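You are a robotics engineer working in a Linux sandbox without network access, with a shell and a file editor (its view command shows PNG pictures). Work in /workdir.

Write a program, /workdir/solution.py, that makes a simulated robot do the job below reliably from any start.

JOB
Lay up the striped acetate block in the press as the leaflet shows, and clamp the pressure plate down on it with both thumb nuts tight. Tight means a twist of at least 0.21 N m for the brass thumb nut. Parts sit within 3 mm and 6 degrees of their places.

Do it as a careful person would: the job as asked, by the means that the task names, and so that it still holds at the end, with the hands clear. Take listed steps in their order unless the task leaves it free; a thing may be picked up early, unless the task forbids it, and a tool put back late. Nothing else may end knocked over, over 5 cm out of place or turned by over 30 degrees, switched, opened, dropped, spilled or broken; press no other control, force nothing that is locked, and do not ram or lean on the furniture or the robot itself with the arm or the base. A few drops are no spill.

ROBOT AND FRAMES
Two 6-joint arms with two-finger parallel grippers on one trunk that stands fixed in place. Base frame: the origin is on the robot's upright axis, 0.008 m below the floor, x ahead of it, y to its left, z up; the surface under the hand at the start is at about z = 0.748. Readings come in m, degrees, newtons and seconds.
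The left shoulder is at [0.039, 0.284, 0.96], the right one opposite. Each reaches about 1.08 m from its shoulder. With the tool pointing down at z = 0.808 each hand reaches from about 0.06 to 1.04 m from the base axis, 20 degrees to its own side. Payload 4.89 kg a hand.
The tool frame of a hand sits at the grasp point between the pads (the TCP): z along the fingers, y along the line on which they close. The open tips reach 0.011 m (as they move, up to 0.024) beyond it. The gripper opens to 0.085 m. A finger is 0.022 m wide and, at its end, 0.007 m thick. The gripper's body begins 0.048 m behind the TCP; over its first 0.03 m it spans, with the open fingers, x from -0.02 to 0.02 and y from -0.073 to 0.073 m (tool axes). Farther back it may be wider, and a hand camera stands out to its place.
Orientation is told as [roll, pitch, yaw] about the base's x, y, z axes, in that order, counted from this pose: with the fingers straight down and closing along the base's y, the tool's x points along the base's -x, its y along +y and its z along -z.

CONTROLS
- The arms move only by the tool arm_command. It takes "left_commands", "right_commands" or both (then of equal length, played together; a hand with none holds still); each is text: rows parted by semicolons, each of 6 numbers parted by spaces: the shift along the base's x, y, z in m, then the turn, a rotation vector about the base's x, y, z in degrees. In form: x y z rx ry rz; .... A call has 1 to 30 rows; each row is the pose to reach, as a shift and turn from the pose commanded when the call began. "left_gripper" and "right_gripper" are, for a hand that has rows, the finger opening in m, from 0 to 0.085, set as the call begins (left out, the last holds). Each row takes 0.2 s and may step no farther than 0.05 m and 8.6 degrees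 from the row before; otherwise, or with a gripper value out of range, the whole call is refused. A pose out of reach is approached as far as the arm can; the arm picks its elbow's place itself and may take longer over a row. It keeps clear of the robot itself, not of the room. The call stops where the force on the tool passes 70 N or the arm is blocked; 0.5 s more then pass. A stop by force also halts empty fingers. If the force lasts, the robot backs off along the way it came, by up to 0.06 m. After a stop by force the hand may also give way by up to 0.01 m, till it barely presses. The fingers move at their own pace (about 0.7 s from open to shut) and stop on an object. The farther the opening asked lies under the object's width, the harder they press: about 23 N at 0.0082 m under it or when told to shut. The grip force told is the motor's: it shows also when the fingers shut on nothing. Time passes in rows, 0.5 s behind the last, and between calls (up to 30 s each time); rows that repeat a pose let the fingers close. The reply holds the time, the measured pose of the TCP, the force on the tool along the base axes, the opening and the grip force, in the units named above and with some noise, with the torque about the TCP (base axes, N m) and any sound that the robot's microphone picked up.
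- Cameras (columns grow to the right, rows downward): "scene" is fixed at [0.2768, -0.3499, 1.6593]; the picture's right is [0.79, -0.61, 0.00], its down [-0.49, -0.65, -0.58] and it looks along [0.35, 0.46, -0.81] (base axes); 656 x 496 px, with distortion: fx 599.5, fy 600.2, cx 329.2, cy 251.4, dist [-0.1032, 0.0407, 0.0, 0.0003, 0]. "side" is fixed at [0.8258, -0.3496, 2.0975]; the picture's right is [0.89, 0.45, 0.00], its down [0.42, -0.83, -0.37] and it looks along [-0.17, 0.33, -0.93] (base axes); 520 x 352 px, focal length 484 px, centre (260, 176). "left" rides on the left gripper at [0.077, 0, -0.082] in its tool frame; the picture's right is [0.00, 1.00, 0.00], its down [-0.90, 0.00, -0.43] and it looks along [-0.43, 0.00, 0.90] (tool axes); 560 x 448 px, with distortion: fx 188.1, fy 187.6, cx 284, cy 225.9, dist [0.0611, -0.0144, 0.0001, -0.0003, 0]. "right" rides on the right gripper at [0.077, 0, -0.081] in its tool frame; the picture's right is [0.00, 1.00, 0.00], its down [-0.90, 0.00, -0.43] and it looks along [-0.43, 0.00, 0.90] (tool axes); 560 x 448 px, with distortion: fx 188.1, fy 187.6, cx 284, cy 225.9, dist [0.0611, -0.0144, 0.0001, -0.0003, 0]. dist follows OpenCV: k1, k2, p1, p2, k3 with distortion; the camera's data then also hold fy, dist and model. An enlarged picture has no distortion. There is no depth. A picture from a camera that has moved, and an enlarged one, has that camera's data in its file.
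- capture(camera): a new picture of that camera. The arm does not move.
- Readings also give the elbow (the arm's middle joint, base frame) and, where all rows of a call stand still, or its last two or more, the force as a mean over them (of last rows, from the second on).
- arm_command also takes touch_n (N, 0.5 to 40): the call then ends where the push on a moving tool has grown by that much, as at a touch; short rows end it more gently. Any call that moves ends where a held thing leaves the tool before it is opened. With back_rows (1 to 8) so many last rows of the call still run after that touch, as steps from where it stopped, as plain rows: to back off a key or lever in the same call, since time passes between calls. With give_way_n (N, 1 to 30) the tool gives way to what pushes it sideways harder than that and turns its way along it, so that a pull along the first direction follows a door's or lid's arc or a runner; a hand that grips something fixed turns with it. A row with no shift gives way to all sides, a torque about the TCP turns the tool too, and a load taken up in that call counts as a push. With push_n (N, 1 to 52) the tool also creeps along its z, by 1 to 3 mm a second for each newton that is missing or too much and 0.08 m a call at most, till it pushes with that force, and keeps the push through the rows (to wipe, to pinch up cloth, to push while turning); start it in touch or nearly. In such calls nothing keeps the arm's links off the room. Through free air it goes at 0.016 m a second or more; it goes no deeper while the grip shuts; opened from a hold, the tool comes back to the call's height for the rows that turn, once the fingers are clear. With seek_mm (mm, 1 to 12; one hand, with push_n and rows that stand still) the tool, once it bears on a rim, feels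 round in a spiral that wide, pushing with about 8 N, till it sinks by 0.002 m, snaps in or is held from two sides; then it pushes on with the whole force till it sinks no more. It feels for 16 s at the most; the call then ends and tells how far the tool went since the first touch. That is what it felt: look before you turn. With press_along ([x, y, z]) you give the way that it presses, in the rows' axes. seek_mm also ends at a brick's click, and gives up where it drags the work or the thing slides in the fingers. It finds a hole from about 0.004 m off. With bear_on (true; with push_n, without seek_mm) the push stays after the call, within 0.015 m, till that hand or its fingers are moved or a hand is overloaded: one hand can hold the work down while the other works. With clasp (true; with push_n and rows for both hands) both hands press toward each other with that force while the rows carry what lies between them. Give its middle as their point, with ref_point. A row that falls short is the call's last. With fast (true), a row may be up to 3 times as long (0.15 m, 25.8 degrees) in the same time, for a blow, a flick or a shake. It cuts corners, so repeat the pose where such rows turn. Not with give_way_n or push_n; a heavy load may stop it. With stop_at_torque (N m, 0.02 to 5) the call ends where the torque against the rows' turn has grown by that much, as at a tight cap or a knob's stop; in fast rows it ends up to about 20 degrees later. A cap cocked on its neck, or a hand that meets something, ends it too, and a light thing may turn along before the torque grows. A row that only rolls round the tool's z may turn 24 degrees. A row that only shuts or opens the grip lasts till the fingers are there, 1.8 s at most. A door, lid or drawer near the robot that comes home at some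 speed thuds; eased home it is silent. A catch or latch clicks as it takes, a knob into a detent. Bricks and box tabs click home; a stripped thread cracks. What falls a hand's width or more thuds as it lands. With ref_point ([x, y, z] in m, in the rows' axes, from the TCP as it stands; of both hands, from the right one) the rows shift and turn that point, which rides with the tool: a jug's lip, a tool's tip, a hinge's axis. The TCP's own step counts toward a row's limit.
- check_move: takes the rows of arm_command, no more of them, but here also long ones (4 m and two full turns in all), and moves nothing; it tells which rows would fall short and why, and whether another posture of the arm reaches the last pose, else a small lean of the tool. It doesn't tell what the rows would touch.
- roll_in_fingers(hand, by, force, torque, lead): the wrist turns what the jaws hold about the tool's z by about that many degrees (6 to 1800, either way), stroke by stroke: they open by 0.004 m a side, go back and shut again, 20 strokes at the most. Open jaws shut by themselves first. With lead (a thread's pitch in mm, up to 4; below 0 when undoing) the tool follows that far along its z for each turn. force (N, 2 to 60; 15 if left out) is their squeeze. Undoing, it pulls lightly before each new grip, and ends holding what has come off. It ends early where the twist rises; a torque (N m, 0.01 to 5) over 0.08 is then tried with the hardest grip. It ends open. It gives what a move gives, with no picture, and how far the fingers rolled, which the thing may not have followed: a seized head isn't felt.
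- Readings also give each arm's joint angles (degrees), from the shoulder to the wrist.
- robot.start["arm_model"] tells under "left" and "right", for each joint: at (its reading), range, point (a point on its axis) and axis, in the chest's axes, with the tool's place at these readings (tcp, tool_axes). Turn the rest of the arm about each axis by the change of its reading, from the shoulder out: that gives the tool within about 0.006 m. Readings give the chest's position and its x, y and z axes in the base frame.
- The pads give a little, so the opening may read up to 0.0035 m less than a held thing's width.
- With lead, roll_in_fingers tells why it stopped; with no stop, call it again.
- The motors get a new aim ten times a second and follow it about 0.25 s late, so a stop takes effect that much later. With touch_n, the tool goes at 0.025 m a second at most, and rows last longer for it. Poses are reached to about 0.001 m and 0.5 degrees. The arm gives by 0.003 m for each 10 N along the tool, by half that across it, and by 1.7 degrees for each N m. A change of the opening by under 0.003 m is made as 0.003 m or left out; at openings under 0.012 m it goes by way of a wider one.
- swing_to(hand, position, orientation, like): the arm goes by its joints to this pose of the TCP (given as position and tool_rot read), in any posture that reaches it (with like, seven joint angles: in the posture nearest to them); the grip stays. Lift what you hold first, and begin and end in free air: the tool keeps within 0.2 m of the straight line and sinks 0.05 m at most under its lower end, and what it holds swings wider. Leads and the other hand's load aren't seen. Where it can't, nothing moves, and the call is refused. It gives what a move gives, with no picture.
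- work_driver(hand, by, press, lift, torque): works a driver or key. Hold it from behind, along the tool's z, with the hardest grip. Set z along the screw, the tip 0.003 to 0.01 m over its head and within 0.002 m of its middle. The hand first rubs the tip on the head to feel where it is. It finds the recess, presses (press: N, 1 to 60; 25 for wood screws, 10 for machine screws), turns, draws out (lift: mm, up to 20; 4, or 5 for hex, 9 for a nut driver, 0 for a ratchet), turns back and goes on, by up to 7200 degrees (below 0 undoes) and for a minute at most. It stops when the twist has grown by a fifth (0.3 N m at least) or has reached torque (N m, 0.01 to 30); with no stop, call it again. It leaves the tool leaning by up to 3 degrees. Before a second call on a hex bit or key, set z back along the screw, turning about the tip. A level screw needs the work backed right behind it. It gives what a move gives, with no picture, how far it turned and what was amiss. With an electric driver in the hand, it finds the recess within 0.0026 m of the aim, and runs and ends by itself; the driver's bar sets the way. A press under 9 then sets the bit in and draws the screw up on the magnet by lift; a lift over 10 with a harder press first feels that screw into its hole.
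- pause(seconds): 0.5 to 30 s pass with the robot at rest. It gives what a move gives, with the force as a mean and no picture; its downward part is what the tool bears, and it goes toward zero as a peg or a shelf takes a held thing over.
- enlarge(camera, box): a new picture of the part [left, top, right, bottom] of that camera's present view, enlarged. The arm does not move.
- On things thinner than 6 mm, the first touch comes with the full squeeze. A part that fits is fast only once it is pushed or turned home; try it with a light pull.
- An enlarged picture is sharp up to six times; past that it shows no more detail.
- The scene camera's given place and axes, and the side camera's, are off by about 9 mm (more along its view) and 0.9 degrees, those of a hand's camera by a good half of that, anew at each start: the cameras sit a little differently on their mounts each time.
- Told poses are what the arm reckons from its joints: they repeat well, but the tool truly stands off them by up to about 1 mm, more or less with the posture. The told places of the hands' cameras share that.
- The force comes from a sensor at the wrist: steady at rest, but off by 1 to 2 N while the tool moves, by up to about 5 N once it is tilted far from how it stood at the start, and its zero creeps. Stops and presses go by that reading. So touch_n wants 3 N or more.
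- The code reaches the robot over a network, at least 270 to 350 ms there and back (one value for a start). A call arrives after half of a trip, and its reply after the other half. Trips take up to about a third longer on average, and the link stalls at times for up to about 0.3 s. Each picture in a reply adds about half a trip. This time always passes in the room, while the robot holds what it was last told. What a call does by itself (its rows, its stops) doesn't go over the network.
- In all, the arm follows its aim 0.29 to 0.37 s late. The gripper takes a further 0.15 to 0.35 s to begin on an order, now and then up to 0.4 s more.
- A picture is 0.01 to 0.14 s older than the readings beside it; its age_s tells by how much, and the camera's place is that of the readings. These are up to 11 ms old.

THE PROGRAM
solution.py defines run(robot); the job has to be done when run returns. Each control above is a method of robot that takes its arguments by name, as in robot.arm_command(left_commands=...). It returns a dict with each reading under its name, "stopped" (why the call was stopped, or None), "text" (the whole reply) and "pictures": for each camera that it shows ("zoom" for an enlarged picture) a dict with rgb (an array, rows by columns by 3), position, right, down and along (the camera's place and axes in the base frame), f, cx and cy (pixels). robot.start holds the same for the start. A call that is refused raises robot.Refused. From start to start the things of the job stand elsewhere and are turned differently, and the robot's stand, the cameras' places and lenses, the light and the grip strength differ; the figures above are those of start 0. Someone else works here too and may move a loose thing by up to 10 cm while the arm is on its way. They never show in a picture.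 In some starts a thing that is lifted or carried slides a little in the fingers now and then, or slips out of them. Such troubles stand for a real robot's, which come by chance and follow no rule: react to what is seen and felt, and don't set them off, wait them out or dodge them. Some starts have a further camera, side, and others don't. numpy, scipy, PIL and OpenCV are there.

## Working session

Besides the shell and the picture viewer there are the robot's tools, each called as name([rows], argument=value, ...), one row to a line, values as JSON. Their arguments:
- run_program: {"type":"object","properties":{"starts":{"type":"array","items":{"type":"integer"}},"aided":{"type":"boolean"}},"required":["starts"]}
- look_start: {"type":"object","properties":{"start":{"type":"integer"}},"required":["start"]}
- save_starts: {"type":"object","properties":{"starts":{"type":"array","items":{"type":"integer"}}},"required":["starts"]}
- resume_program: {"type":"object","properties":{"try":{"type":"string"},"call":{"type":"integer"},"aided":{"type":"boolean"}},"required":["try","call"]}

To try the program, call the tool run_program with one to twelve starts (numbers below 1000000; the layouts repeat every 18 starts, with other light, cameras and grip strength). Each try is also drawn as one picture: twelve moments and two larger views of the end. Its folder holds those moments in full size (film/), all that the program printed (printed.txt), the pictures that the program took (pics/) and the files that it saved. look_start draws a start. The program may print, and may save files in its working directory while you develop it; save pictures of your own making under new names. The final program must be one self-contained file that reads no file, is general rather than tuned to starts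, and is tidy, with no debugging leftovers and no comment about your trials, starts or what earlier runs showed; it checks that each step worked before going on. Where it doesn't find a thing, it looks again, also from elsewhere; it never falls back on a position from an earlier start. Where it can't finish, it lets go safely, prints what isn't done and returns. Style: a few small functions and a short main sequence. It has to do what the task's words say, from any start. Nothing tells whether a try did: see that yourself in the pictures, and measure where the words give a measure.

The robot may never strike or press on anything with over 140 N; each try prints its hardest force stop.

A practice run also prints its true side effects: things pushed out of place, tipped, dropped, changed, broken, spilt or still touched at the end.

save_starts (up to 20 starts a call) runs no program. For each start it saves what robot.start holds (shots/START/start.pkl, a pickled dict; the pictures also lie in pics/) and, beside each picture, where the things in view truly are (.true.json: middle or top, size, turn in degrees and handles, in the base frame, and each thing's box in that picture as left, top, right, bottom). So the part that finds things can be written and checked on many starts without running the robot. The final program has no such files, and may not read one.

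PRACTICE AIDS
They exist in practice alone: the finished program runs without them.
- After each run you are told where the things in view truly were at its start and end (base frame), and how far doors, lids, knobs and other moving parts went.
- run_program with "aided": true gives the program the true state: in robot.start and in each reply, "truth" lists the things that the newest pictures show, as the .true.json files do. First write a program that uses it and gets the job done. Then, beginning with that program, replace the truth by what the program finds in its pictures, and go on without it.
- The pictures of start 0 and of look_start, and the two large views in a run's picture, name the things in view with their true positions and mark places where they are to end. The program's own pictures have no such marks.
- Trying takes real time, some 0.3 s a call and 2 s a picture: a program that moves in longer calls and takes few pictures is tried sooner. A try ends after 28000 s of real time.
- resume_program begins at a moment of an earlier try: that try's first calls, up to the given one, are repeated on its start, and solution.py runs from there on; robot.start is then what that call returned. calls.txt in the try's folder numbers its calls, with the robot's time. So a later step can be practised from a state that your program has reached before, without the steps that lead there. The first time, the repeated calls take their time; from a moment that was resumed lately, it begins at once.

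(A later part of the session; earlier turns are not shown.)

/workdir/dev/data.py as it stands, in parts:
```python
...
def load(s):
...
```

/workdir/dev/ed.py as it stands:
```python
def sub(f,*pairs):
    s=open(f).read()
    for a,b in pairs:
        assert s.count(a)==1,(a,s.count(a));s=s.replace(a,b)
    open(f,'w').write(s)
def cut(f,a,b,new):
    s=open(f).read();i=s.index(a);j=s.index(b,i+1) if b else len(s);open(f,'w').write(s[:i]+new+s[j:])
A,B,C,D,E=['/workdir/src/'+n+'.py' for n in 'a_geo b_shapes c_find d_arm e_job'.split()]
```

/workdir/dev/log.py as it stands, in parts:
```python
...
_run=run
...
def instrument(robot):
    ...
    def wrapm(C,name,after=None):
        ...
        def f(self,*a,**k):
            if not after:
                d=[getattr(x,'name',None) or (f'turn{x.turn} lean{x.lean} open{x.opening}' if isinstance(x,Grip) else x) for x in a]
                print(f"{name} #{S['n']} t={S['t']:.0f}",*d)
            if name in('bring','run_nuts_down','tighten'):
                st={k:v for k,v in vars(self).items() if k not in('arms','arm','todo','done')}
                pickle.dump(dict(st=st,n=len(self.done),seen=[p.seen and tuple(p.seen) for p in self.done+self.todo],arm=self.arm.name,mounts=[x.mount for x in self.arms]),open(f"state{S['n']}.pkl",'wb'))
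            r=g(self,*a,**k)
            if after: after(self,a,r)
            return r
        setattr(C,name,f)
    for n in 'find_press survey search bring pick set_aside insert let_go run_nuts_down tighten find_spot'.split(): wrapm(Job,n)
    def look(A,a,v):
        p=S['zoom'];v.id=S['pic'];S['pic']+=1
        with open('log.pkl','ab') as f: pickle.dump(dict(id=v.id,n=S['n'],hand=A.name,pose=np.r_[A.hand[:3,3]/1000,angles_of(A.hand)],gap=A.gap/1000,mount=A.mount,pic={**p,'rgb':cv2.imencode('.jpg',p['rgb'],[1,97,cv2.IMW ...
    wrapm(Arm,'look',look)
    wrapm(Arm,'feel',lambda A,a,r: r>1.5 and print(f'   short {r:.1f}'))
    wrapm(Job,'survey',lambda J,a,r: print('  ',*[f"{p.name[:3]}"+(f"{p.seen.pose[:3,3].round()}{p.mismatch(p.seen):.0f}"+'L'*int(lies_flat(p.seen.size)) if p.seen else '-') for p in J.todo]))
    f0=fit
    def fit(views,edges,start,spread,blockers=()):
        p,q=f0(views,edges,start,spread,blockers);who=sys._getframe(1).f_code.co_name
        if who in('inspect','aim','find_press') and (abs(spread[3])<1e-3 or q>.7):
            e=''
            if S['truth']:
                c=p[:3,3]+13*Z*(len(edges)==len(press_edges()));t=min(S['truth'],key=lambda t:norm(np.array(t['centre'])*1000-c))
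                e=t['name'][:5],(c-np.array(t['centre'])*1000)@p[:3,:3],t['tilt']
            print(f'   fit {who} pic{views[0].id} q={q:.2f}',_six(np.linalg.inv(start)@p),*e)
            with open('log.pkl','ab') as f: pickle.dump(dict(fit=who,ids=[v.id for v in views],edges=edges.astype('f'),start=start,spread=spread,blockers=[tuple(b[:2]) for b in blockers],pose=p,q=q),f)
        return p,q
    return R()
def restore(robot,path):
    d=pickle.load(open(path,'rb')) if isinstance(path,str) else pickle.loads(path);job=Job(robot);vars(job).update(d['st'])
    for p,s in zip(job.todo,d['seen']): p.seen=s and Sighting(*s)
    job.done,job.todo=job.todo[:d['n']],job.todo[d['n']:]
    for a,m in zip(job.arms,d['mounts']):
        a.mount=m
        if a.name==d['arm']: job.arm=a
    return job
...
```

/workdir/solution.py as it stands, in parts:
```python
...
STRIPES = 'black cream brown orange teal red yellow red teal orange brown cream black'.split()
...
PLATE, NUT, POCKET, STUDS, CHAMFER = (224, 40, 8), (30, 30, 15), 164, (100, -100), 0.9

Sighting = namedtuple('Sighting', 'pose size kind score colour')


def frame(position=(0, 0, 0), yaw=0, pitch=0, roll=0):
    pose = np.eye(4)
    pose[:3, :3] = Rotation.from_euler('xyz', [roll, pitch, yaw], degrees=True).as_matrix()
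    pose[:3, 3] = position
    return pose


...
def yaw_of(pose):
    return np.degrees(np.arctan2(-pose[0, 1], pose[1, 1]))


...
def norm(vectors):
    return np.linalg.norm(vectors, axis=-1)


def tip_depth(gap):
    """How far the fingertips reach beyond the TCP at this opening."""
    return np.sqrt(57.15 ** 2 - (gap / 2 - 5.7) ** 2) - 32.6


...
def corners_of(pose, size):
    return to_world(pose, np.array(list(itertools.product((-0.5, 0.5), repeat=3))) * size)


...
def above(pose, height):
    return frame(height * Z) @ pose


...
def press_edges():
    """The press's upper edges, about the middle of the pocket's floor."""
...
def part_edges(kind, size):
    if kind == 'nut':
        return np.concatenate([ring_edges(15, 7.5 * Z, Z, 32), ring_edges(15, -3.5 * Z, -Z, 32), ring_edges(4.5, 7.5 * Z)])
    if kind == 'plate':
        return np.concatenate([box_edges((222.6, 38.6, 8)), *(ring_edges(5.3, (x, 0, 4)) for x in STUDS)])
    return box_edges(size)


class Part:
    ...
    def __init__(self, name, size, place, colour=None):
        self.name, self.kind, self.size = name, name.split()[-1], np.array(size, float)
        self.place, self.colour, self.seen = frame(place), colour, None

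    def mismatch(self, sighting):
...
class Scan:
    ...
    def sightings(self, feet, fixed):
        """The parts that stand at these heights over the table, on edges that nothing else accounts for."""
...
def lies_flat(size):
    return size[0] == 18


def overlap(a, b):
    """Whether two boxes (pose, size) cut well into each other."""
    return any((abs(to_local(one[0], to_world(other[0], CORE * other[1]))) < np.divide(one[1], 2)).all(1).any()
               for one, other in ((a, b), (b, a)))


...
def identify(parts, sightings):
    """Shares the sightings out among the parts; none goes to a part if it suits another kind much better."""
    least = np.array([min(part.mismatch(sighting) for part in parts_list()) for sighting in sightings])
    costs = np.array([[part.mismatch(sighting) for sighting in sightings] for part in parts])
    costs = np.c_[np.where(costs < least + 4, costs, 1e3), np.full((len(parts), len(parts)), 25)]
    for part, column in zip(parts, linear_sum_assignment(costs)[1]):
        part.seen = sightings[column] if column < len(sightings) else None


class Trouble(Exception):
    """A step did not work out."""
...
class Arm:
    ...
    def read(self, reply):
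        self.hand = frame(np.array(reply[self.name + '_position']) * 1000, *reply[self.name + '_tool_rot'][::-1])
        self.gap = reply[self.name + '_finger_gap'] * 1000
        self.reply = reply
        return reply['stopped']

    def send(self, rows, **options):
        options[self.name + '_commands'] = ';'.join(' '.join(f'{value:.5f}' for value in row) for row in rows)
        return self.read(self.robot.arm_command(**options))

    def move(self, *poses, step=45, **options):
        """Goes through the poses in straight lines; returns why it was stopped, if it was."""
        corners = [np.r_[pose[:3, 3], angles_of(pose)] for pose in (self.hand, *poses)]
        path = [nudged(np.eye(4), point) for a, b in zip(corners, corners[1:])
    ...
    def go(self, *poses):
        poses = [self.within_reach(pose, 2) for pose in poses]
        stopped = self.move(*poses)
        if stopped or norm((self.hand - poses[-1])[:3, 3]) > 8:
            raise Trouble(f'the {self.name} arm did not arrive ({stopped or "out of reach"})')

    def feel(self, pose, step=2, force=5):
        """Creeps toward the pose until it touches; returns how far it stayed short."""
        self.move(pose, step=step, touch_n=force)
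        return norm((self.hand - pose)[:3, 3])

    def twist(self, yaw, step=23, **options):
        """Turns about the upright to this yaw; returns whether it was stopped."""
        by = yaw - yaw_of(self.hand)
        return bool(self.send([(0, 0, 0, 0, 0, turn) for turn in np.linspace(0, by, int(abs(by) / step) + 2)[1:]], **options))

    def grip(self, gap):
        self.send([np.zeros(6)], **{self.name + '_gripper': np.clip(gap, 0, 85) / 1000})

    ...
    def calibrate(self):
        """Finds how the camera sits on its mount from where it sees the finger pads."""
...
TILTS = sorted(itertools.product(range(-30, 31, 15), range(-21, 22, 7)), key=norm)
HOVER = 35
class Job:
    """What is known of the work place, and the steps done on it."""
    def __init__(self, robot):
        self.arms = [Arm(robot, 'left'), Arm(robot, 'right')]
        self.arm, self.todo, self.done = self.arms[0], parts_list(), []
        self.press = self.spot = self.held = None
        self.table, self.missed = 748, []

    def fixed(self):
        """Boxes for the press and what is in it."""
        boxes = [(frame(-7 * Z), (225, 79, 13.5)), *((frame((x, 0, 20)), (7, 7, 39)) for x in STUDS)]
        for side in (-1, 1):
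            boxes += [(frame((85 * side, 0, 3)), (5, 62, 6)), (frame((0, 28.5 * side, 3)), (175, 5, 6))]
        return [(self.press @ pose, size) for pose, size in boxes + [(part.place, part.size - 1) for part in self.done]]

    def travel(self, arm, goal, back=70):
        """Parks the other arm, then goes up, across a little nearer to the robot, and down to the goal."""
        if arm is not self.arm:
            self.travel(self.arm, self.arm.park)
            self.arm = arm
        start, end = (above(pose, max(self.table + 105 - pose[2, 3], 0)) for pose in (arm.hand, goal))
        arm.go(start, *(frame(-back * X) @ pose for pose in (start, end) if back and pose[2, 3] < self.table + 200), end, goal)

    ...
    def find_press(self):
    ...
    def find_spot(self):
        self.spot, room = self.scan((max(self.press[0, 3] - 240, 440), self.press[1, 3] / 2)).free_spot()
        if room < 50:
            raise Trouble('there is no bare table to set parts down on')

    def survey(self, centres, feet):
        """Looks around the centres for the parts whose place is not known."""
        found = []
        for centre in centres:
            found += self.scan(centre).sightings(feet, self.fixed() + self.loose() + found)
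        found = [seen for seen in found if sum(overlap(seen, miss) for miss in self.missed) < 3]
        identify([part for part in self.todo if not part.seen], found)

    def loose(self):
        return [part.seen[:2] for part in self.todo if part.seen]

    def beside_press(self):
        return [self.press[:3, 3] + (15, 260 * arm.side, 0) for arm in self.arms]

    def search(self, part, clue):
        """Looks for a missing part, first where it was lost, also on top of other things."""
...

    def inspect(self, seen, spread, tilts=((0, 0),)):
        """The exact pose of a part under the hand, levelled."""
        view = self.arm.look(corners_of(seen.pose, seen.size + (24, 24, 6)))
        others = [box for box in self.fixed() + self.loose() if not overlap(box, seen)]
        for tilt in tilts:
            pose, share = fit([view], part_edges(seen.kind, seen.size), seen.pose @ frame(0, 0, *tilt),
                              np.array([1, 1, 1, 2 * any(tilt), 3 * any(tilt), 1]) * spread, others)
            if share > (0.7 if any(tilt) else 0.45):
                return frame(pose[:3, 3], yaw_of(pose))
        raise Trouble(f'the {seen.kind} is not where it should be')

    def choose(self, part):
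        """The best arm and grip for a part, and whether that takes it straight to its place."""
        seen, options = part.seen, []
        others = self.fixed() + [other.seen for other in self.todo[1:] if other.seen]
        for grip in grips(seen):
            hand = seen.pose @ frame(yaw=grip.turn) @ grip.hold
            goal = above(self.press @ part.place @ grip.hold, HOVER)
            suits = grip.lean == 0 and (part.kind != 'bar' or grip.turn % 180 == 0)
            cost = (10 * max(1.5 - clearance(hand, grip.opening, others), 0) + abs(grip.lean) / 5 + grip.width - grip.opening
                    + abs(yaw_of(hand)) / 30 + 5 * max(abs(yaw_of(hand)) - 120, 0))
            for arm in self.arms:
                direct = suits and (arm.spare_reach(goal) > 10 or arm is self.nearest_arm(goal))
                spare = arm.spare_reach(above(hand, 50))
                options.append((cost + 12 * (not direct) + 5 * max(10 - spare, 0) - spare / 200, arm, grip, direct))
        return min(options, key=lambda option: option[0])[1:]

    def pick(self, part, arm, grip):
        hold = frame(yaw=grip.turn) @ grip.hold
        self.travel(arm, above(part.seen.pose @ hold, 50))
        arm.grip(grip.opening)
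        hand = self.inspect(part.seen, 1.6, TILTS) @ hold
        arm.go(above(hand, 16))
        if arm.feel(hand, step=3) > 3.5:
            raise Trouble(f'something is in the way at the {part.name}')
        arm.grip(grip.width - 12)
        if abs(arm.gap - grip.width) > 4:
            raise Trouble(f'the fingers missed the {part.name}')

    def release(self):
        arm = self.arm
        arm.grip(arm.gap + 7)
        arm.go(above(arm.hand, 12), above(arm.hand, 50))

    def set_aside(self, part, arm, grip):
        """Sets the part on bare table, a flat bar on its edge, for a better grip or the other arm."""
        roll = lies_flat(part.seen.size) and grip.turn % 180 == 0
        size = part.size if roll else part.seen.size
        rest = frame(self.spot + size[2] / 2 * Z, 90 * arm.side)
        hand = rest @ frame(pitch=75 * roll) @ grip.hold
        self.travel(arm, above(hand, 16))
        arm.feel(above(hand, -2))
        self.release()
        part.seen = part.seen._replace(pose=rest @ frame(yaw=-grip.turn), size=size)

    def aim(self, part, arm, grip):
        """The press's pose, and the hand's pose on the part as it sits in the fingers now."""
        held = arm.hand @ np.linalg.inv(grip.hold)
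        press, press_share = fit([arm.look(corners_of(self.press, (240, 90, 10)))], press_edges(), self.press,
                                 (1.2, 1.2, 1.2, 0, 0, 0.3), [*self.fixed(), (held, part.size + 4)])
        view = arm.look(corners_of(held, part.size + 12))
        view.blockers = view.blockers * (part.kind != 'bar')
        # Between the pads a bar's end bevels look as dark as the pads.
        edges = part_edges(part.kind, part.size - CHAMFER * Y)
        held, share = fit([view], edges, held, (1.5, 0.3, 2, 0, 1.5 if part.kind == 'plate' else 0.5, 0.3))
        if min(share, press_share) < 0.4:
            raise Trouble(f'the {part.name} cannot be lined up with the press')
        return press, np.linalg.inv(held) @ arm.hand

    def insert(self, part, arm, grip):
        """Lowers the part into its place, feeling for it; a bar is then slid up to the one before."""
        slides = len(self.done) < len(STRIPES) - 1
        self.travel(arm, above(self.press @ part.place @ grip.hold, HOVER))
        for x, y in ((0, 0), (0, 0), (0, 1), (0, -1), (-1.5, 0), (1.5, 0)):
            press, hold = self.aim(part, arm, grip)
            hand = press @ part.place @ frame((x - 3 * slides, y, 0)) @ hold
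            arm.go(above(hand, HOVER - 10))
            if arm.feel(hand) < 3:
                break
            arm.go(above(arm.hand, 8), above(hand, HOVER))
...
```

View /workdir/v/a.png

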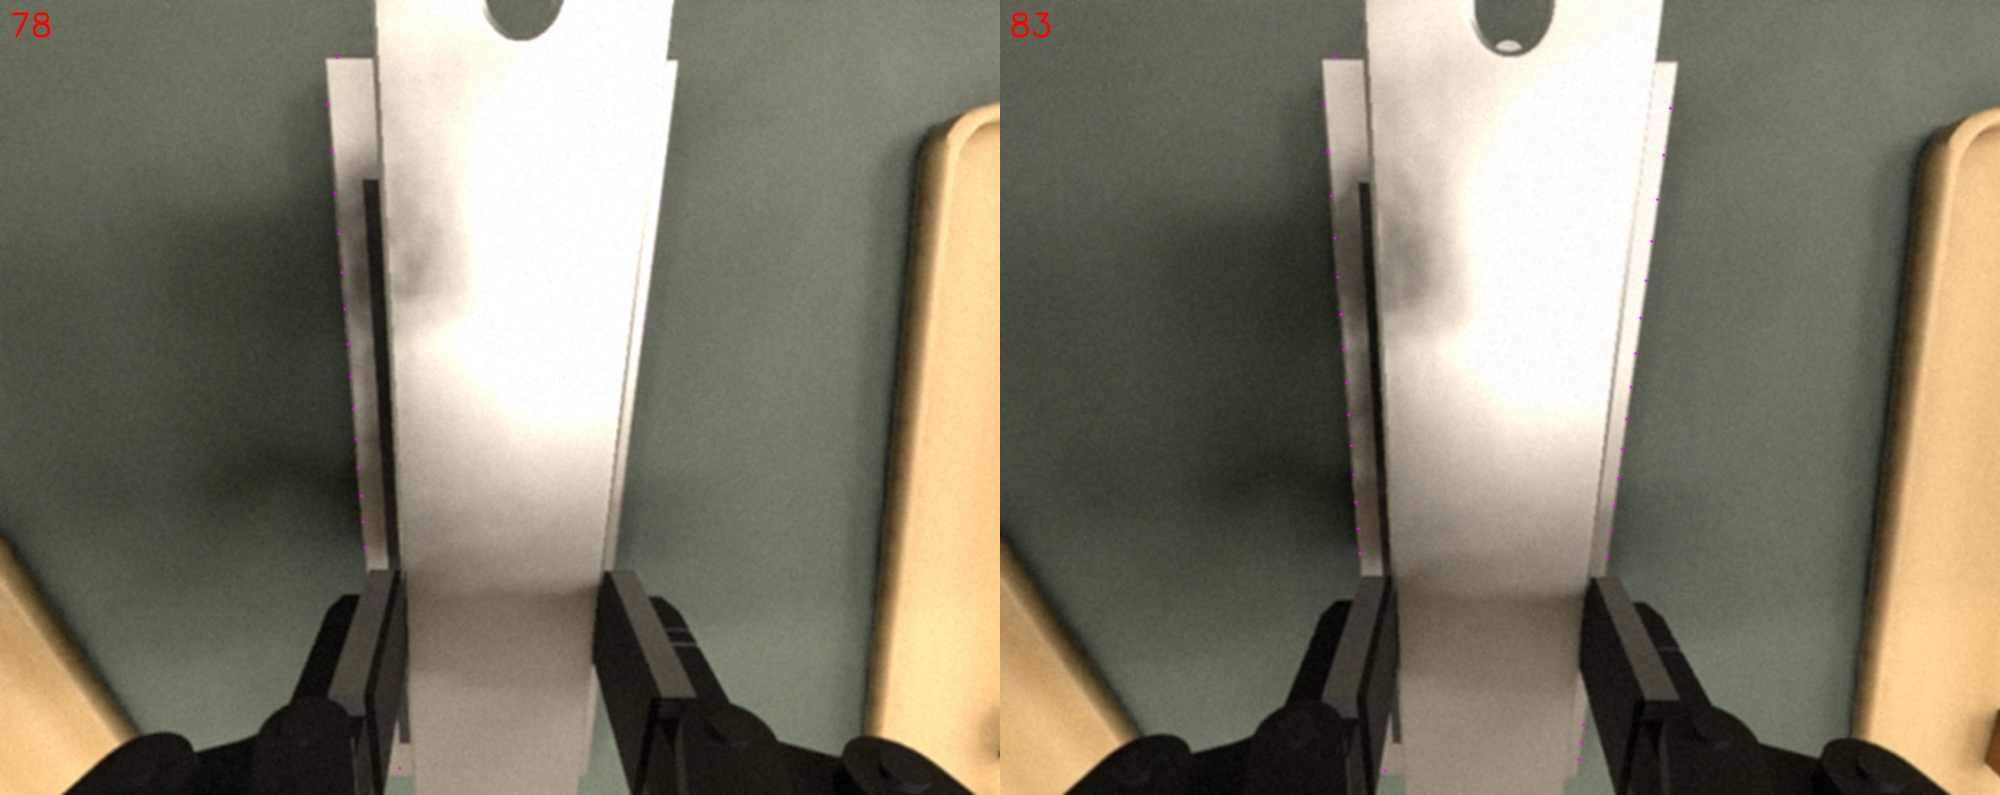

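```bash
cd /workdir; ls runs; tail -22 runs/017_start40/out.txt | cut -c1-220 | head -14
```

```text
002_start0
004_start0
005_start0
006_start0
007_start0
008_start0
009_start0
010_start0
011_start1
011_start1000
011_start11
011_start14
011_start16
011_start18
011_start3
011_start4
011_start5
011_start54321
011_start8
011_start9
013_start36
014_start36
015_start37
015_start38
015_start39
015_start40
015_start42
015_start43
015_start45
015_start46
015_start48
015_start49
015_start51
015_start53
016_start37
017_start0
017_start37
017_start40
017_start45
   #556 r {'_torque': 0.1} [ 689.1    0.6  815.3    0.    -0.1 -114.8] F [-0.1, 0.9, -1.0] T -0.01 gap 30.0 17.8 
   #562 r {'gripper': 0.026} [876.6 -69.1 816.6   0.2  -0.3 114.8] F [-3.3, -2.4, 1.2] T 0.0 gap 30.0 17.5 
   #563 r {'_torque': 0.1} [876.9 -67.9 816.7  -0.1  -0.5  58.2] F [2.1, 2.6, 1.1] T -0.1 gap 29.7 15.8 stopped in row 5 (right hand): the torque grew by the amount asked; th
   #569 r {'gripper': 0.026} [688.7   1.2 816.2   0.1   0.3 115.1] F [-3.5, -0.8, 1.3] T 0.0 gap 29.7 17.1 
   #570 r {'_torque': 0.1} [689.5   0.8 815.6   0.1   0.2  21. ] F [-0.4, 0.6, 0.9] T -0.07 gap 29.7 17.6 stopped in row 6 (right hand): the torque grew by the amount asked; th
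tighten #571 t=1068
   #576 r {'gripper': 0.0} [876.8 -68.6 817.    0.   -0.1  30.3] F [0.0, 0.2, 1.9] T 0.07 gap 30.0 27.1 
   #577 r {'_torque': 0.26} [877.1 -68.6 816.9   0.   -0.1  15.5] F [-0.1, 0.8, 1.1] T -0.15 gap 30.0 27.1 stopped in row 9 (right hand): the torque grew by the amount asked; th
Traceback (most recent call last):
  File "solution.py", line 791, in run
    try: _run(instrument(robot))
         ~~~~^^^^^^^^^^^^^^^^^^^
  File "solution.py", line 724, in run
    job.tighten()
```

```bash
cd /workdir && for r in 006 008 009 010; do echo == $r; ls runs/${r}_start0 | tr '\n' ' '; cat runs/${r}_start0/printed.txt runs/${r}_start0/out.txt 2>/dev/null | tail -22 | cut -c1-260; done
```

```text
== 006
calls.txt film film.png log.pkl out.txt pics printed.txt solution.py park t 295.8 pose [ 0.3594 -0.2898  1.0998  0.1    -0.2    -0.1   ] err [-0.6  0.2 -0.2  0.1 -0.2 -0.1] F [0.4 0.6 0.2] gap 0.0851 0.1 None ['stops so far: 1']
    [('acetate ', [0.618, 0.16, 0.775], 168.0, 0, {}), ('pressure', [0.618, 0.16, 0.784], -12.0, 0, {}), ('brass th', [0.779, -0.046, 0.761], -86.0, 0, {})]
hover t 304.7 pose [ 0.7791 -0.0456  0.8079  0.      0.4     0.2   ] err [ 0.1  0.4 -0.1  0.   0.4  0.2] F [-0.1 -0.3  0.2] gap 0.0455 0.0 None ['stops so far: 1']
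down t 307.3 pose [ 0.7792 -0.0455  0.7805 -0.3     0.     -0.3   ] err [ 0.2  0.5 -0.4 -0.3  0.  -0.3] F [ 0.4 -0.1  0.6] gap 0.0455 0.0 None ['stops so far: 1']
grip t 309.1 pose [ 0.7792 -0.0457  0.7808  0.1    -0.3    -0.3   ] err [ 0.  -0.2  0.3  0.4 -0.3  0. ] F [ 0.4 -0.3  0.8] gap 0.0301 21.8 None ['stops so far: 1']
over t 311.7 pose [  0.7153   0.1385   0.8424  -0.1      0.4    -11.9   ] err [-0.   0.   0.5 -0.1  0.4  0.3] F [ 0.8  0.  -0.3] gap 0.0301 22.3 None ['stops so far: 1']
    [('acetate ', [0.618, 0.16, 0.775], 168.0, 0, {}), ('pressure', [0.618, 0.16, 0.784], -12.0, 0, {}), ('brass th', [0.715, 0.138, 0.822], -97.0, 1, {})]
trim t 313.6 pose [  0.7154   0.1382   0.8325  -0.3     -0.1    -12.4   ] err [ 0.1 -0.3 -0.4 -0.3 -0.1 -0.2] F [ 0.1 -0.2  0.2] gap 0.0301 22.5 None ['stops so far: 1']
seat t 315.9 pose [  0.7155   0.1383   0.8235   0.1     -0.3    -12.4   ] err [ 0.2 -0.2  3.6  0.1 -0.3 -0.2] F [ 0.3 -0.1  0.1] gap 0.0297 22.1 stopped in row 7 (left hand): the force on the tool changed by as much as was asked; the commanded pose now lies on
sunk 0.006400000000000072
    [('acetate ', [0.618, 0.159, 0.775], 168.0, 0, {}), ('pressure', [0.618, 0.16, 0.784], -12.0, 0, {}), ('brass th', [0.716, 0.138, 0.803], -97.0, 0, {})]
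roll 346.9 [  0.7154   0.138    0.8229   0.5      0.4    -12.2   ] [ 0.3 -0.5  0.1] 0.0451 [0.07, 0.05, -0.02] None ['stops so far: 1', 'fingers rolled: 360.0', 'strokes: 4']
    [('acetate ', [0.618, 0.159, 0.775], 168.0, 0, {}), ('pressure', [0.618, 0.16, 0.784], -12.0, 0, {}), ('brass th', [0.716, 0.138, 0.802], -95.0, 0, {})]
roll 415.2 [   0.7154    0.1384    0.8209    0.2       0.1    -162.6   ] [ 0.7 -0.3  0.2] 0.0448 [0.05, 0.08, -0.01] None ['stops so far: 1', 'fingers rolled: 1050.0', 'strokes: 7']
    [('acetate ', [0.618, 0.159, 0.775], 168.0, 0, {}), ('pressure', [0.618, 0.16, 0.784], -12.0, 0, {}), ('brass th', [0.716, 0.138, 0.799], -62.0, 0, {})]
roll 480.5 [   0.7155    0.1388    0.8183    0.5      -0.2    -162.4   ] [ 0.6 -0.1 -0.2] 0.0448 [0.04, 0.07, -0.02] None ['stops so far: 1', 'fingers rolled: 900.0', 'strokes: 6']
    [('acetate ', [0.618, 0.159, 0.775], 168.0, 0, {}), ('pressure', [0.618, 0.159, 0.788], -12.0, 3, {}), ('brass th', [0.716, 0.138, 0.795], 119.0, 0, {})]
roll 522.6 [   0.7158    0.1388    0.818     0.1      -0.6    -139.    ] [-0.1 -0.5  0.1] 0.0451 [0.08, -0.04, 0.0] it turns too hard, or the strokes slip, at about 0.26 N m ['stops so far: 1', 'fingers rolled: 320.0', 'strokes: 4', 'stopped: it turns too hard
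    [('acetate ', [0.618, 0.159, 0.775], 168.0, 0, {}), ('pressure', [0.619, 0.16, 0.793], -12.0, 6, {}), ('brass th', [0.716, 0.138, 0.795], -56.0, 0, {})]
roll 553.7 [   0.7157    0.1388    0.818    -0.5      -0.1    -117.3   ] [ 0.5 -0.5  0.1] 0.0451 [0.07, 0.07, 0.0] it turns too hard, or the strokes slip, at about 0.27 N m ['stops so far: 1', 'fingers rolled: 128.0', 'strokes: 3', 'stopped: it turns too hard,
    [('acetate ', [0.618, 0.159, 0.775], 168.0, 0, {}), ('pressure', [0.619, 0.16, 0.796], -12.0, 8, {}), ('brass th', [0.716, 0.138, 0.795], -138.0, 0, {})]
== 008
calls.txt film film.png log.pkl out.txt pics printed.txt solution.py [ 0.8185 20.4   ] [ 0.7 -0.6  0.2] 0.0301 22.7 T 0.14 None [(168.0, 0), (-12.0, 0), (15.0, 0)] []
[ 0.8185 10.4   ] [ 0.9  0.5 -0.2] 0.0301 22.8 T 0.15 None [(168.0, 0), (-12.0, 0), (6.0, 0)] []
[0.8185 0.4   ] [ 0.3 -0.8  0.5] 0.0301 23.1 T 0.15 None [(168.0, 0), (-12.0, 0), (-3.0, 0)] []
[ 0.8185 -9.5   ] [ 0.4 -0.7  0.2] 0.0297 22.9 T 0.13 None [(168.0, 0), (-12.0, 0), (-4.0, 0)] []
[  0.8184 -19.6   ] [ 0.6 -0.7 -0.3] 0.0297 22.8 T 0.13 None [(168.0, 0), (-12.0, 0), (-7.0, 0)] []
[  0.8184 -29.6   ] [ 0.7 -0.4  0.5] 0.0301 22.3 T 0.12 None [(168.0, 0), (-12.0, 0), (-13.0, 0)] []
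[  0.8184 -39.7   ] [ 0.3 -0.5 -0.1] 0.0297 23.0 T 0.1 None [(168.0, 0), (-12.0, 0), (-14.0, 0)] []
[  0.8184 -39.8   ] [ 0.  -0.3 -0.1] 0.0297 23.2 T 0.02 None [(168.0, 0), (-12.0, 0), (-14.0, 0)] []
[  0.8184 -39.8   ] [ 0.1 -0.4  0.2] 0.0399 0.1 T 0.0 None [(168.0, 0), (-12.0, 0), (-14.0, 0)] []
near
[  0.8178 119.9   ] [2.8 0.3 0.3] 0.0301 22.7 T 0.02 None [(168.0, 0), (-12.0, 0), (-14.0, 0)] []
[  0.8177 102.3   ] [ 0.4 -0.1  0. ] 0.0301 22.5 T -0.09 stopped in row 10 (left hand): the torque grew by the amount asked; the commanded pose is now the measured one [(168.0, 0), (-12.0, 0), (-14.0, 0)] 
[  0.8177 102.4   ] [-0.3 -0.2  0.5] 0.0301 22.4 T 0.01 None [(168.0, 0), (-12.0, 0), (-14.0, 0)] []
[ 0.8177 92.5   ] [ 0.7 -0.5  0.3] 0.0301 22.6 T 0.08 None [(168.0, 0), (-12.0, 0), (-14.0, 0)] []
[ 0.8177 82.7   ] [ 0.1 -0.3  0.6] 0.0301 23.0 T 0.17 None [(168.0, 0), (-12.0, 0), (-14.0, 0)] []
[ 0.8177 72.9   ] [ 0.4 -0.5  0.2] 0.0297 22.9 T 0.16 None [(168.0, 0), (-12.0, 0), (-14.0, 0)] []
[ 0.8178 62.9   ] [ 0.3 -0.1  0.3] 0.0301 22.8 T 0.16 None [(168.0, 0), (-12.0, 0), (-14.0, 0)] []
[ 0.8178 52.7   ] [ 0.5 -0.2  0.4] 0.0297 22.5 T 0.11 None [(168.0, 0), (-12.0, 0), (-14.0, 0)] []
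[ 0.8178 42.8   ] [0.1 0.  0.3] 0.0301 23.0 T 0.15 None [(168.0, 0), (-12.0, 0), (-14.0, 0)] []
[ 0.8178 42.3   ] [0.  0.1 0.2] 0.0399 0.0 T 0.0 None [(168.0, 0), (-12.0, 0), (-14.0, 0)] []
[  0.8178 -47.3   ] [ 0.4 -0.3 -0.1] 0.0451 0.0 T -0.02 None [(168.0, 0), (-12.0, 0), (-14.0, 0)] ['fingers rolled: 90.0', 'strokes: 2']
['stops so far: 1', 'fingers rolled: 90.0', 'strokes: 2']
== 009
calls.txt film film.png out.txt printed.txt solution.py  [   0.8181 -140.1   ] 0.4 T 0.01  [(168.0, 0), (-12.0, 0), (-95.0, 0)] []
 [   0.8173 -115.5   ] 0.5 T -0.07 stopped in row 25 (left hand): the torque gre [(168.0, 0), (-12.0, 0), (33.0, 0)] 
0.1 [  0.8178 118.3   ] 0.0 T -0.09 stopped in row 3 (left hand): the torque grew [(168.0, 0), (-12.0, 0), (32.0, 0)] 
0.15 [  0.8177 109.6   ] -0.1 T -0.1 stopped in row 7 (left hand): the torque grew [(168.0, 0), (-12.0, 0), (29.0, 0)] 
0.2 [  0.8177 100.9   ] 0.1 T -0.05 stopped in row 7 (left hand): the torque grew [(168.0, 0), (-12.0, 0), (24.0, 0)] 
0.2 [ 0.8177 99.8   ] 0.2 T -0.13 stopped in row 3 (left hand): the torque grew [(168.0, 0), (-12.0, 0), (23.0, 0)] 
0.25 [ 0.8176 82.9   ] 0.6 T -0.08 stopped in row 13 (left hand): the torque gre [(168.0, 0), (-12.0, 0), (22.0, 0)] 
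0.25 [ 0.8174 43.2   ] -0.4 T -0.09 stopped in row 28 (left hand): the torque gre [(168.0, 0), (-12.0, 0), (21.0, 0)] 
0.3 [ 0.8175 -1.1   ] -0.2 T 0.07  [(168.0, 0), (-12.0, 0), (20.0, 0)] []
0.3 [  0.8173 -46.    ] 0.2 T 0.16  [(168.0, 0), (-12.0, 0), (20.0, 0)] []
0.35 [  0.8171 -91.2   ] 0.2 T 0.11  [(168.0, 0), (-12.0, 0), (19.0, 0)] []
0.4 [ 0.8173 75.2   ] 0.1 T 0.18  [(168.0, 0), (-12.0, 0), (19.0, 0)] []
0.5 [ 0.8172 30.    ] -0.3 T 0.07  [(168.0, 0), (-12.0, 0), (19.0, 0)] []
('fast', 0.3) [ 0.8173 60.3   ] -0.5 T 0.16  [(168.0, 0), (-12.0, 0), (18.0, 0)] []
('fast', 0.35) [0.8172 0.2   ] 0.7 T 0.12  [(168.0, 0), (-12.0, 0), (18.0, 0)] []
('fast', 0.4) [  0.8171 -60.1   ] -0.1 T 0.13  [(168.0, 0), (-12.0, 0), (18.0, 0)] []
('fast', 0.5) [   0.8172 -119.7   ] 0.3 T 0.13  [(168.0, 0), (-12.0, 0), (18.0, 0)] []
('slow', 0.2) [  0.8172 111.4   ] 0.1 T -0.09 stopped in row 17 (left hand): the torque gre [(168.0, 0), (-12.0, 0), (17.0, 0)] 
('slow', 0.25) [ 0.8172 93.8   ] 0.2 T 0.2  [(168.0, 0), (-12.0, 0), (17.0, 0)] []
('slow', 0.3) [ 0.8172 75.9   ] 0.0 T 0.21  [(168.0, 0), (-12.0, 0), (17.0, 0)] []
 [   0.8165 -104.3   ] 0.3 T -0.02  [(168.0, 0), (-12.0, 0), (16.0, 0)] ['fingers rolled: 360.0', 'strokes: 4']
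['stops so far: 1', 'fingers rolled: 360.0', 'strokes: 4']
== 010
calls.txt film film.png out.txt printed.txt solution.py ('deep', 0.25) [  0.8131 102.    ] [ 0.1 -0.2 -0.3] 0.0297 23.1 T -0.1 stopped in row 3 (left hand): the torque grew [(168.0, 0), (-12.0, 0), (6.0, 0)] 
('deep', 0.3) [ 0.8129 78.7   ] [ 0.6 -0.5  0.3] 0.0301 22.7 T 0.13  [(168.0, 0), (-12.0, 0), (6.0, 0)] []
('deep', 0.35) [ 0.8127 54.6   ] [ 0.  -0.7  0.2] 0.0297 22.9 T 0.08  [(168.0, 0), (-12.0, 0), (5.0, 0)] []
side t 582.8 pose [ 0.7153  0.1388  0.8127 -0.2     0.3    54.3   ] err [ 2.4 -1.6  0.  -0.2  0.  -0.3] F [ 8.2 -6.4  0.2] gap 0.0297 22.6 None ['stops so far: 1']
('side', 0.25) [ 0.813 30.9  ] [ 7.4 -6.4 -0.1] 0.0297 23.1 T 0.18  [(168.0, 0), (-12.0, 0), (5.0, 0)] []
('side', 0.3) [0.813 6.6  ] [ 3.4 -6.5 -0.2] 0.0301 22.9 T 0.18  [(168.0, 0), (-12.0, 0), (4.0, 0)] []
('side', 0.35) [  0.8129 -17.4   ] [ 0.6 -5.8  0.1] 0.0301 22.8 T 0.09  [(168.0, 0), (-12.0, 0), (4.0, 0)] []
top t 610.4 pose [  0.7156   0.1385   0.8276   0.      -0.1    120.    ] err [ 0.3  0.2  5.6  0.  -0.1  0. ] F [ 0.1 -0.1  1.1] gap 0.0161 0.1 stopped in row 5 (left hand): the force on the tool changed by as much as was asked; the commanded pose now lies on t
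('top', 20, 0.15) [  0.8273 116.7   ] [ 1.  -0.2  0.9] 0.0161 0.3 T 0.01 stopped in row 10 (left hand): the torque gre [(168.0, 0), (-12.0, 0), (3.0, 0)] 
 [  0.8273 116.7   ] [0.5 0.2 0.1] 0.0161 0.0 T 0.02  [(168.0, 0), (-12.0, 0), (3.0, 0)] []
('top', 30, 0.2) [  0.8273 112.4   ] [ 0.3 -0.3  3.4] 0.0164 0.3 T -0.01 stopped in row 9 (left hand): the torque grew [(168.0, 0), (-12.0, 0), (1.0, 0)] 
 [  0.8273 112.3   ] [-0.5 -0.8  3.2] 0.0161 0.0 T 0.0  [(168.0, 0), (-12.0, 0), (1.0, 0)] []
('top', 40, 0.25) [  0.8272 107.2   ] [-0.6 -0.1  3. ] 0.0161 0.2 T -0.02 stopped in row 10 (left hand): the torque gre [(168.0, 0), (-12.0, 0), (-2.0, 0)] 
 [  0.8272 107.1   ] [-0.9 -0.4  3.6] 0.0157 0.1 T -0.02  [(168.0, 0), (-12.0, 0), (-2.0, 0)] []
('top', 40, 0.3) [ 0.8272 97.5   ] [ 0.6 -0.3  3.7] 0.0161 0.2 T -0.01 stopped in row 13 (left hand): the torque gre [(168.0, 0), (-12.0, 0), (-4.0, 0)] 
 [ 0.8272 97.5   ] [ 0.6 -0.6  3.2] 0.0157 0.1 T -0.01  [(168.0, 0), (-12.0, 0), (-4.0, 0)] []
('top', 50, 0.35) [ 0.8274 95.7   ] [1.  0.1 3.1] 0.0157 0.0 T 0.0 stopped in row 9 (left hand): the torque grew [(168.0, 0), (-12.0, 0), (-6.0, 0)] 
 [ 0.8274 95.7   ] [0.7 0.  3.5] 0.0161 0.2 T 0.02  [(168.0, 0), (-12.0, 0), (-6.0, 0)] []
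('top', 50, 0.4) [ 0.8269 65.9   ] [-8.6 -9.1 50.2] 0.0175 4.1 T 0.17  [(168.0, 0), (-12.0, 0), (-6.0, 0)] []
 [ 0.8269 65.8   ] [-8.6 -9.3 49.9] 0.0175 4.0 T 0.14  [(168.0, 0), (-12.0, 0), (-6.0, 0)] []
('top', 50, 0.5) [ 0.8271 36.1   ] [-19.6  -8.4  49. ] 0.0123 5.7 T 0.3  [(168.0, 0), (-12.0, 0), (-8.0, 0)] []
 [ 0.8121 35.5   ] [-4.3 -3.  18.3] 0.0259 9.1 T -0.02  [(168.0, 0), (-12.0, 0), (-8.0, 0)] []
```

```bash
cd /workdir && python - <<'E'
import json,glob,collections
c=collections.Counter();S=set()
for f in glob.glob('shots/*/pics/*scene*.true.json'):
    d=json.load(open(f));S.add(f.split('/')[1])
    for t in (d if isinstance(d,list) else d.get('things',d)):
        if t.get('tilt'): c[(f.split('/')[1],t['name'],t['tilt'])]+=1
print(len(S),c)
E
python - <<'EOF'
exec(open('/workdir/dev/ed.py').read())
sub(B,("""        self.place, self.colour, self.seen = frame(place), colour, None
""","""        self.place, self.colour, self.seen, self.arm = frame(place), colour, None, None

    def note(self, pose, flat=False):
        self.seen = Sighting(pose, self.size[::-1] if flat else self.size, self.kind, 1, self.colour)
"""))
sub(C,("""        part.seen = sightings[column] if column < len(sightings) else None
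""","""        if column < len(sightings):
            part.note(sightings[column].pose, lies_flat(sightings[column].size))
"""))
sub(D,("""        self.reply = reply
""","""        self.holds = reply[self.name + '_gripper_force'] > 5
"""),
("""        return self.read(self.robot.arm_command(**options))
""","""        try:
            return self.read(self.robot.arm_command(**options))
        except self.robot.Refused as refusal:
            raise Trouble(f'a move was refused ({refusal})') from None
"""))
cut(D,"    def twist(","    def grip(",'''    def twist(self, yaw, step=23, wait=0, **options):
        """Turns about the upright to this yaw, after so many rows at rest; returns whether it was stopped."""
        by = yaw - yaw_of(self.hand)
        turns = np.r_[np.zeros(wait), np.linspace(0, by, int(abs(by) / step) + 2)[1:]]
        return bool(self.send([(0, 0, 0, 0, 0, turn) for turn in turns], **options))

''')
sub(E,("self.press = self.spot = self.held = None","self.press = self.spot = None"))
cut(E,"    def inspect(","    def choose(",'''    def inspect(self, part, spread, least, tilts=((0, 0),)):
        """The exact pose of a part under the hand, levelled."""
        seen = part.seen
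        view = self.arm.look(corners_of(seen.pose, seen.size + (24, 24, 6)))
        others = [box for box in self.fixed() + self.loose() if not overlap(box, seen)]
        for tilt in tilts:
            pose, share = fit([view], part_edges(seen.kind, seen.size), seen.pose @ frame(0, 0, *tilt),
                              np.array([1, 1, 1, 2 * any(tilt), 3 * any(tilt), 1]) * spread, others)
            if share > (0.75 if any(tilt) else least):
                return frame(pose[:3, 3], yaw_of(pose))
        raise Trouble(f'the {part.name} is not where it should be')

''')
sub(E,("self.inspect(part.seen, 1.6, TILTS)","self.inspect(part, 1.6, 0.5, TILTS)"))
cut(E,"    def release(",None,'''    def release(self):
        arm = self.arm
        arm.grip(arm.gap + 7)
        arm.go(above(arm.hand, 12), above(arm.hand, 50))

    def put_down(self):
        """Lowers whatever the hand holds until it rests, and lets go."""
        if self.arm.holds:
            self.arm.feel(above(self.arm.hand, self.table - self.arm.hand[2, 3]))
        self.release()

    def set_aside(self, part, arm, grip):
        """Sets the part on bare table, a flat bar on its edge, for a better grip or the other arm."""
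        flat = lies_flat(part.seen.size)
        roll = flat and grip.turn % 180 == 0
        rest = frame(self.spot + (part.size if roll else part.seen.size)[2] / 2 * Z, 90 * arm.side)
        self.travel(arm, above(rest @ frame(pitch=75 * roll) @ grip.hold, 16))
        self.put_down()
        part.note(rest @ frame(yaw=-grip.turn), flat and not roll)

    def refit_press(self, part, arm, grip):
        held = arm.hand @ np.linalg.inv(grip.hold)
        press, share = fit([arm.look(corners_of(self.press, (240, 90, 10)))], press_edges(), self.press,
                           (1.2, 1.2, 1.2, 0, 0, 0.3), [*self.fixed(), (held, part.size + 4)])
        if share < 0.4:
            raise Trouble('the press is not where it was')
        self.press = press

    def refit_hold(self, part, arm, grip):
        """The hand's pose on the part as it sits in the fingers now."""
        held = arm.hand @ np.linalg.inv(grip.hold)
        view = arm.look(corners_of(held, part.size + 12))
        view.blockers = view.blockers * (part.kind != 'bar')
        # Between the pads a bar's end bevels look as dark as the pads.
        edges = part_edges(part.kind, part.size - CHAMFER * Y)
        held, share = fit([view], edges, held, (1.5, 0.3, 2, 0, 1.5 if part.kind == 'plate' else 0.5, 0.3))
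        if share < 0.4 or not arm.holds:
            raise Trouble(f'the {part.name} has slipped in the fingers')
        return np.linalg.inv(held) @ arm.hand

    def insert(self, part, arm, grip):
        """Lowers the part into its place, feeling for it; a bar is then slid up to the one before."""
        slides, plate = len(self.done) < len(STRIPES) - 1, part.kind == 'plate'
        self.travel(arm, above(self.press @ part.place @ frame(40 * plate * arm.side * Y) @ grip.hold, HOVER))
        self.refit_press(part, arm, grip)
        for x, y in ((0, 0), (0, 0), (0, 1), (0, -1), (-1.5, 0), (1.5, 0)):
            hand = self.press @ part.place @ frame((x - 3 * slides, y, 0)) @ self.refit_hold(part, arm, grip)
            arm.go(above(hand, HOVER - 7))
            if arm.feel(hand) < (10 if plate else 3.5):
                break
            arm.go(above(arm.hand, 8), above(hand, HOVER))
        else:
            raise Trouble(f'the {part.name} does not go into its place')
        if slides:
            arm.feel(frame(5 * self.press[:3, 0]) @ arm.hand, step=1, force=4)
        self.release()
        part.note(self.press @ part.place)
        part.arm = arm
        self.inspect(part, 0.6, 0.35)

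    def bring(self, part):
        """Takes a part to its place or, if it cannot go there as it is held, aside. Returns whether all went well."""
        if not part.seen:
            self.search(part, self.missed[-1].pose[:3, 3] if self.missed else self.press[:3, 3])
        arm, grip, direct = self.choose(part)
        if attempt(self.pick, part, arm, grip):
            if direct and attempt(self.insert, part, arm, grip):
                self.done.append(self.todo.pop(0))
                return True
            if arm.holds and attempt(self.set_aside, part, arm, grip):
                return not direct
        self.missed.append(part.seen._replace(pose=frame((arm.hand - part.seen.pose)[:3, 3] * (1, 1, 0)) @ part.seen.pose))
        part.seen = None
        attempt(self.put_down)
        return norm((arm.hand - self.press)[:2, 3]) > 150

    def review(self, part):
        self.travel(part.arm, above(part.seen.pose, 70))
        self.inspect(part, 0.6, 0.35)

    def assemble(self):
        """Brings all parts in their order; after a mishap at the press, those that it upset are laid again."""
        for _ in range(60):
            if not self.bring(self.todo[0]):
                while self.done and not attempt(self.review, self.done[-1]):
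                    self.done[-1].seen = None
                    self.todo.insert(0, self.done.pop())
            if not self.todo:
                return
        raise Trouble(f'the {self.todo[0].name} could not be put in its place')

    def meet_nut(self, nut, yaw, gap, height):
        """Brings the fingertips, this far apart, down to a height over the nut's middle."""
        arm, hand = nut.arm, frame(nut.seen.pose[:3, 3] + (tip_depth(gap) + height) * Z, yaw)
        self.travel(arm, above(frame(hand[:3, 3], yaw_of(arm.hand)), 30), back=70 * (arm is not self.arm))
        if abs(arm.gap - gap) > 3:
            arm.grip(gap)
        arm.twist(yaw)
        arm.go(above(hand, 14))
        if arm.feel(hand, step=4) > 4:
            raise Trouble('something is in the way at a thumb nut')
        return arm

    def turn_nut(self, nut, stroke, squeeze, step, torque):
        """One stroke with the nut between the fingers; returns whether its twist rose to the torque."""
        arm = self.meet_nut(nut, stroke / 2, 40, -3)
        arm.grip(NUT[0] - squeeze)
        stopped = arm.twist(-stroke / 2, step, stop_at_torque=torque)
        nut.place[2, 3] = max(nut.place[2, 3] - LEAD * (stroke / 2 - yaw_of(arm.hand)) / 360, NUT_SEAT)
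        nut.note(self.press @ nut.place)
        arm.grip(40)
        return stopped

    def thumb_nut(self, nut):
        """Twists the nut with the fingertips pressed on its top, which holds better than a weak grip."""
        arm = self.meet_nut(nut, 14, 15, NUT[2] / 2)
        stopped = arm.twist(-14, 2, wait=6, push_n=48, stop_at_torque=TORQUE)
        arm.move(above(arm.hand, 30), step=10)
        return stopped

    def clamp(self):
        """Turns the nuts by turns, so that the plate stays level: down to it, then tight twice over."""
        nuts = self.done[-2:]
        if not any(all([self.turn_nut(nut, 230, 5, 23, 0.1) for nut in nuts]) for _ in range(16)):
            raise Trouble('a thumb nut turns without going down')
        for _ in range(2):
            if not any(all([self.turn_nut(nut, 56, 30, 2, TORQUE) or self.thumb_nut(nut) for nut in nuts]) for _ in range(5)):
                raise Trouble('a thumb nut does not get tight')
        for nut in nuts:
            nut.note(self.press @ frame((nut.place[0, 3], 0, NUT_SEAT)))
            self.review(nut)


def attempt(step, *arguments):
    try:
        step(*arguments)
    except Trouble as trouble:
        print(f'Mishap: {trouble}.')
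        return False
    return True


def run(robot):
    job = Job(robot)
    try:
        for arm in job.arms[::-1]:
            arm.calibrate()
        job.find_press()
        job.find_spot()
        job.survey(job.beside_press(), (0, 5))
        job.assemble()
        job.clamp()
        print('The block is laid up and clamped.')
    except Trouble as trouble:
        print(f'Stopped, as {trouble}. Not done:', *(f'{part.name},' for part in job.todo), 'clamping.')
        attempt(job.put_down)
    attempt(job.travel, job.arm, job.arm.park)
''')
sub(A,("""
Sighting = named""","""NUT_SEAT, LEAD, TORQUE = 33.5, 1.25, 0.3

Sighting = named"""))
sub('/workdir/dev/log.py',("if name in('bring','run_nuts_down','tighten'):","if name in('bring','clamp') or name=='turn_nut' and a[1]<100:"),
("k not in('arms','arm','todo','done')}","k not in('arms','arm','todo','done','missed')}"),
("arm=self.arm.name,","arm=self.arm.name,parms=[p.arm and p.arm.name for p in self.done+self.todo],places=[p.place for p in self.done+self.todo],"),
("insert let_go run_nuts_down tighten find_spot","insert review clamp turn_nut thumb_nut find_spot"),
("who in('inspect','aim','find_press')","who in('inspect','refit_press','refit_hold','find_press')"),
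("    job.done,job.todo=job","""    for i,p in enumerate(job.todo):
        p.arm=job.arms[(d['parms'][i] if 'parms' in d else d['arm'])=='right']
        if 'places' in d: p.place=d['places'][i]
    job.done,job.todo=job"""))
EOF
cat > dev/mk.py <<'E'
# usage: mk.py [state.pkl] < body ; builds an instrumented solution whose run is the body
import sys,glob
s=''.join(open(f).read() for f in sorted(glob.glob('/workdir/src/*.py')))+open('/workdir/dev/log.py').read()
b=sys.stdin.read()
s+='def _run(robot):\n'+(f"    job=restore(robot,{open(sys.argv[1],'rb').read()!r})\n" if sys.argv[1:] else '')+''.join('    '+l+'\n' for l in b.split('\n'))
open('/workdir/solution.py','w').write(s)
E
python dev/mk.py runs/017_start40/state571.pkl <<'E'
def yaws():
    r=robot.capture(camera='scene');print('   TRUTH',[(t['name'][:5],np.round(np.array(t['centre'])*1000).tolist(),t['yaw'],t['tilt']) for t in r['truth'] if t['name'][:5] in('brass','aceta','press')])
job.arm.grip(40)
nuts=job.done[-2:]
for n in nuts: n.place[2,3]=33.5;n.note(job.press@n.place)
job.release();yaws()
for k in range(2):
  for n in nuts: job.turn_nut(n,56,30,2,.3);job.release();yaws()
for k in range(3):
  for n in nuts: job.thumb_nut(n);yaws()
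for n in nuts: job.review(n)
for n in nuts:
  for tq in (.1,.15,.2,.25):
    arm=job.meet_nut(n,0,15,7.5);arm.twist(10,.5,wait=6,push_n=48,stop_at_torque=tq);arm.move(above(arm.hand,30),step=10);yaws()
job.travel(job.arm,job.arm.park)
E
```

```text
24 Counter()
```

resume_program(try="017_start40", call=571, aided=true)

```text
start 40: the program ran to its end; ended at 1069 s after 0 calls; force stops 0; side effects: none; picture: runs/018_start40/film.png
truly, at the start (base frame, m): acetate press middle [0.782, -0.033, 0.776], turned -20.0 degrees; black acetate bar middle [0.728, -0.378, 0.763], turned -97.0 degrees; cream acetate bar middle [0.787, 0.219, 0.763], turned -97.0 degrees; brown acetate bar middle [0.808, -0.385, 0.763], turned -93.0 degrees; orange acetate bar middle [0.872, 0.254, 0.763], turned -99.0 degrees; teal acetate bar middle [0.799, 0.31, 0.763], turned -97.0 degrees; red acetate bar middle [0.78, -0.322, 0.763], turned 124.0 degrees; yellow acetate bar middle [0.79, 0.164, 0.763], turned 126.0 degrees; red acetate bar middle [0.793, 0.264, 0.763], turned -97.0 degrees; teal acetate bar middle [0.844, -0.163, 0.758], turned 117.0 degrees; orange acetate bar middle [0.859, 0.095, 0.763], turned 80.0 degrees; brown acetate bar middle [0.858, 0.212, 0.763], turned -83.0 degrees; cream acetate bar middle [0.801, -0.238, 0.763], turned -159.0 degrees; black acetate bar middle [0.855, -0.334, 0.763], turned -18.0 degrees; pressure plate middle [0.951, 0.198, 0.768], turned -97.0 degrees; brass thumb nut middle [0.902, -0.293, 0.761], turned -95.0 degrees
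truly, at the end (base frame, m): acetate press middle [0.782, -0.034, 0.776], turned -20.0 degrees; black acetate bar middle [0.852, -0.059, 0.772], turned 160.0 degrees; cream acetate bar middle [0.841, -0.056, 0.772], turned 160.0 degrees; brown acetate bar middle [0.83, -0.052, 0.772], turned 160.0 degrees; orange acetate bar middle [0.818, -0.047, 0.772], turned 160.0 degrees; teal acetate bar middle [0.807, -0.043, 0.772], turned 160.0 degrees; red acetate bar middle [0.796, -0.039, 0.772], turned 160.0 degrees; yellow acetate bar middle [0.783, -0.035, 0.772], turned 160.0 degrees; red acetate bar middle [0.77, -0.029, 0.772], turned 160.0 degrees; teal acetate bar middle [0.759, -0.025, 0.772], turned 160.0 degrees; orange acetate bar middle [0.748, -0.022, 0.772], turned -20.0 degrees; brown acetate bar middle [0.736, -0.017, 0.772], turned -20.0 degrees; cream acetate bar middle [0.725, -0.013, 0.772], turned 160.0 degrees; black acetate bar middle [0.712, -0.008, 0.772], turned -20.0 degrees; pressure plate middle [0.782, -0.033, 0.785], turned 160.0 degrees; brass thumb nut middle [0.688, 0.001, 0.796], turned -116.0 degrees
```

```bash
cd /workdir && tail -8 runs/018_start40/out.txt | cut -c1-200
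```

```text
  File "solution.py", line 501, in __init__
    self.arms = [Arm(robot, 'left'), Arm(robot, 'right')]
                 ~~~^^^^^^^^^^^^^^^
  File "solution.py", line 383, in __init__
    self.lens = robot.start['pictures'][name]
                ~~~~~~~~~~~~~~~~~~~~~~~^^^^^^
KeyError: 'left'
END real 0
```

```bash
cd /workdir && python - <<'EOF'
exec(open('/workdir/dev/ed.py').read())
p=("def restore(robot,path):\n","def restore(robot,path):\n    robot.start['pictures']={h:robot.capture(camera=h)['pictures'][h] for h in('left','right')}\n")
sub('dev/log.py',p);sub('solution.py',p)
EOF
```

```text
(no output)
```

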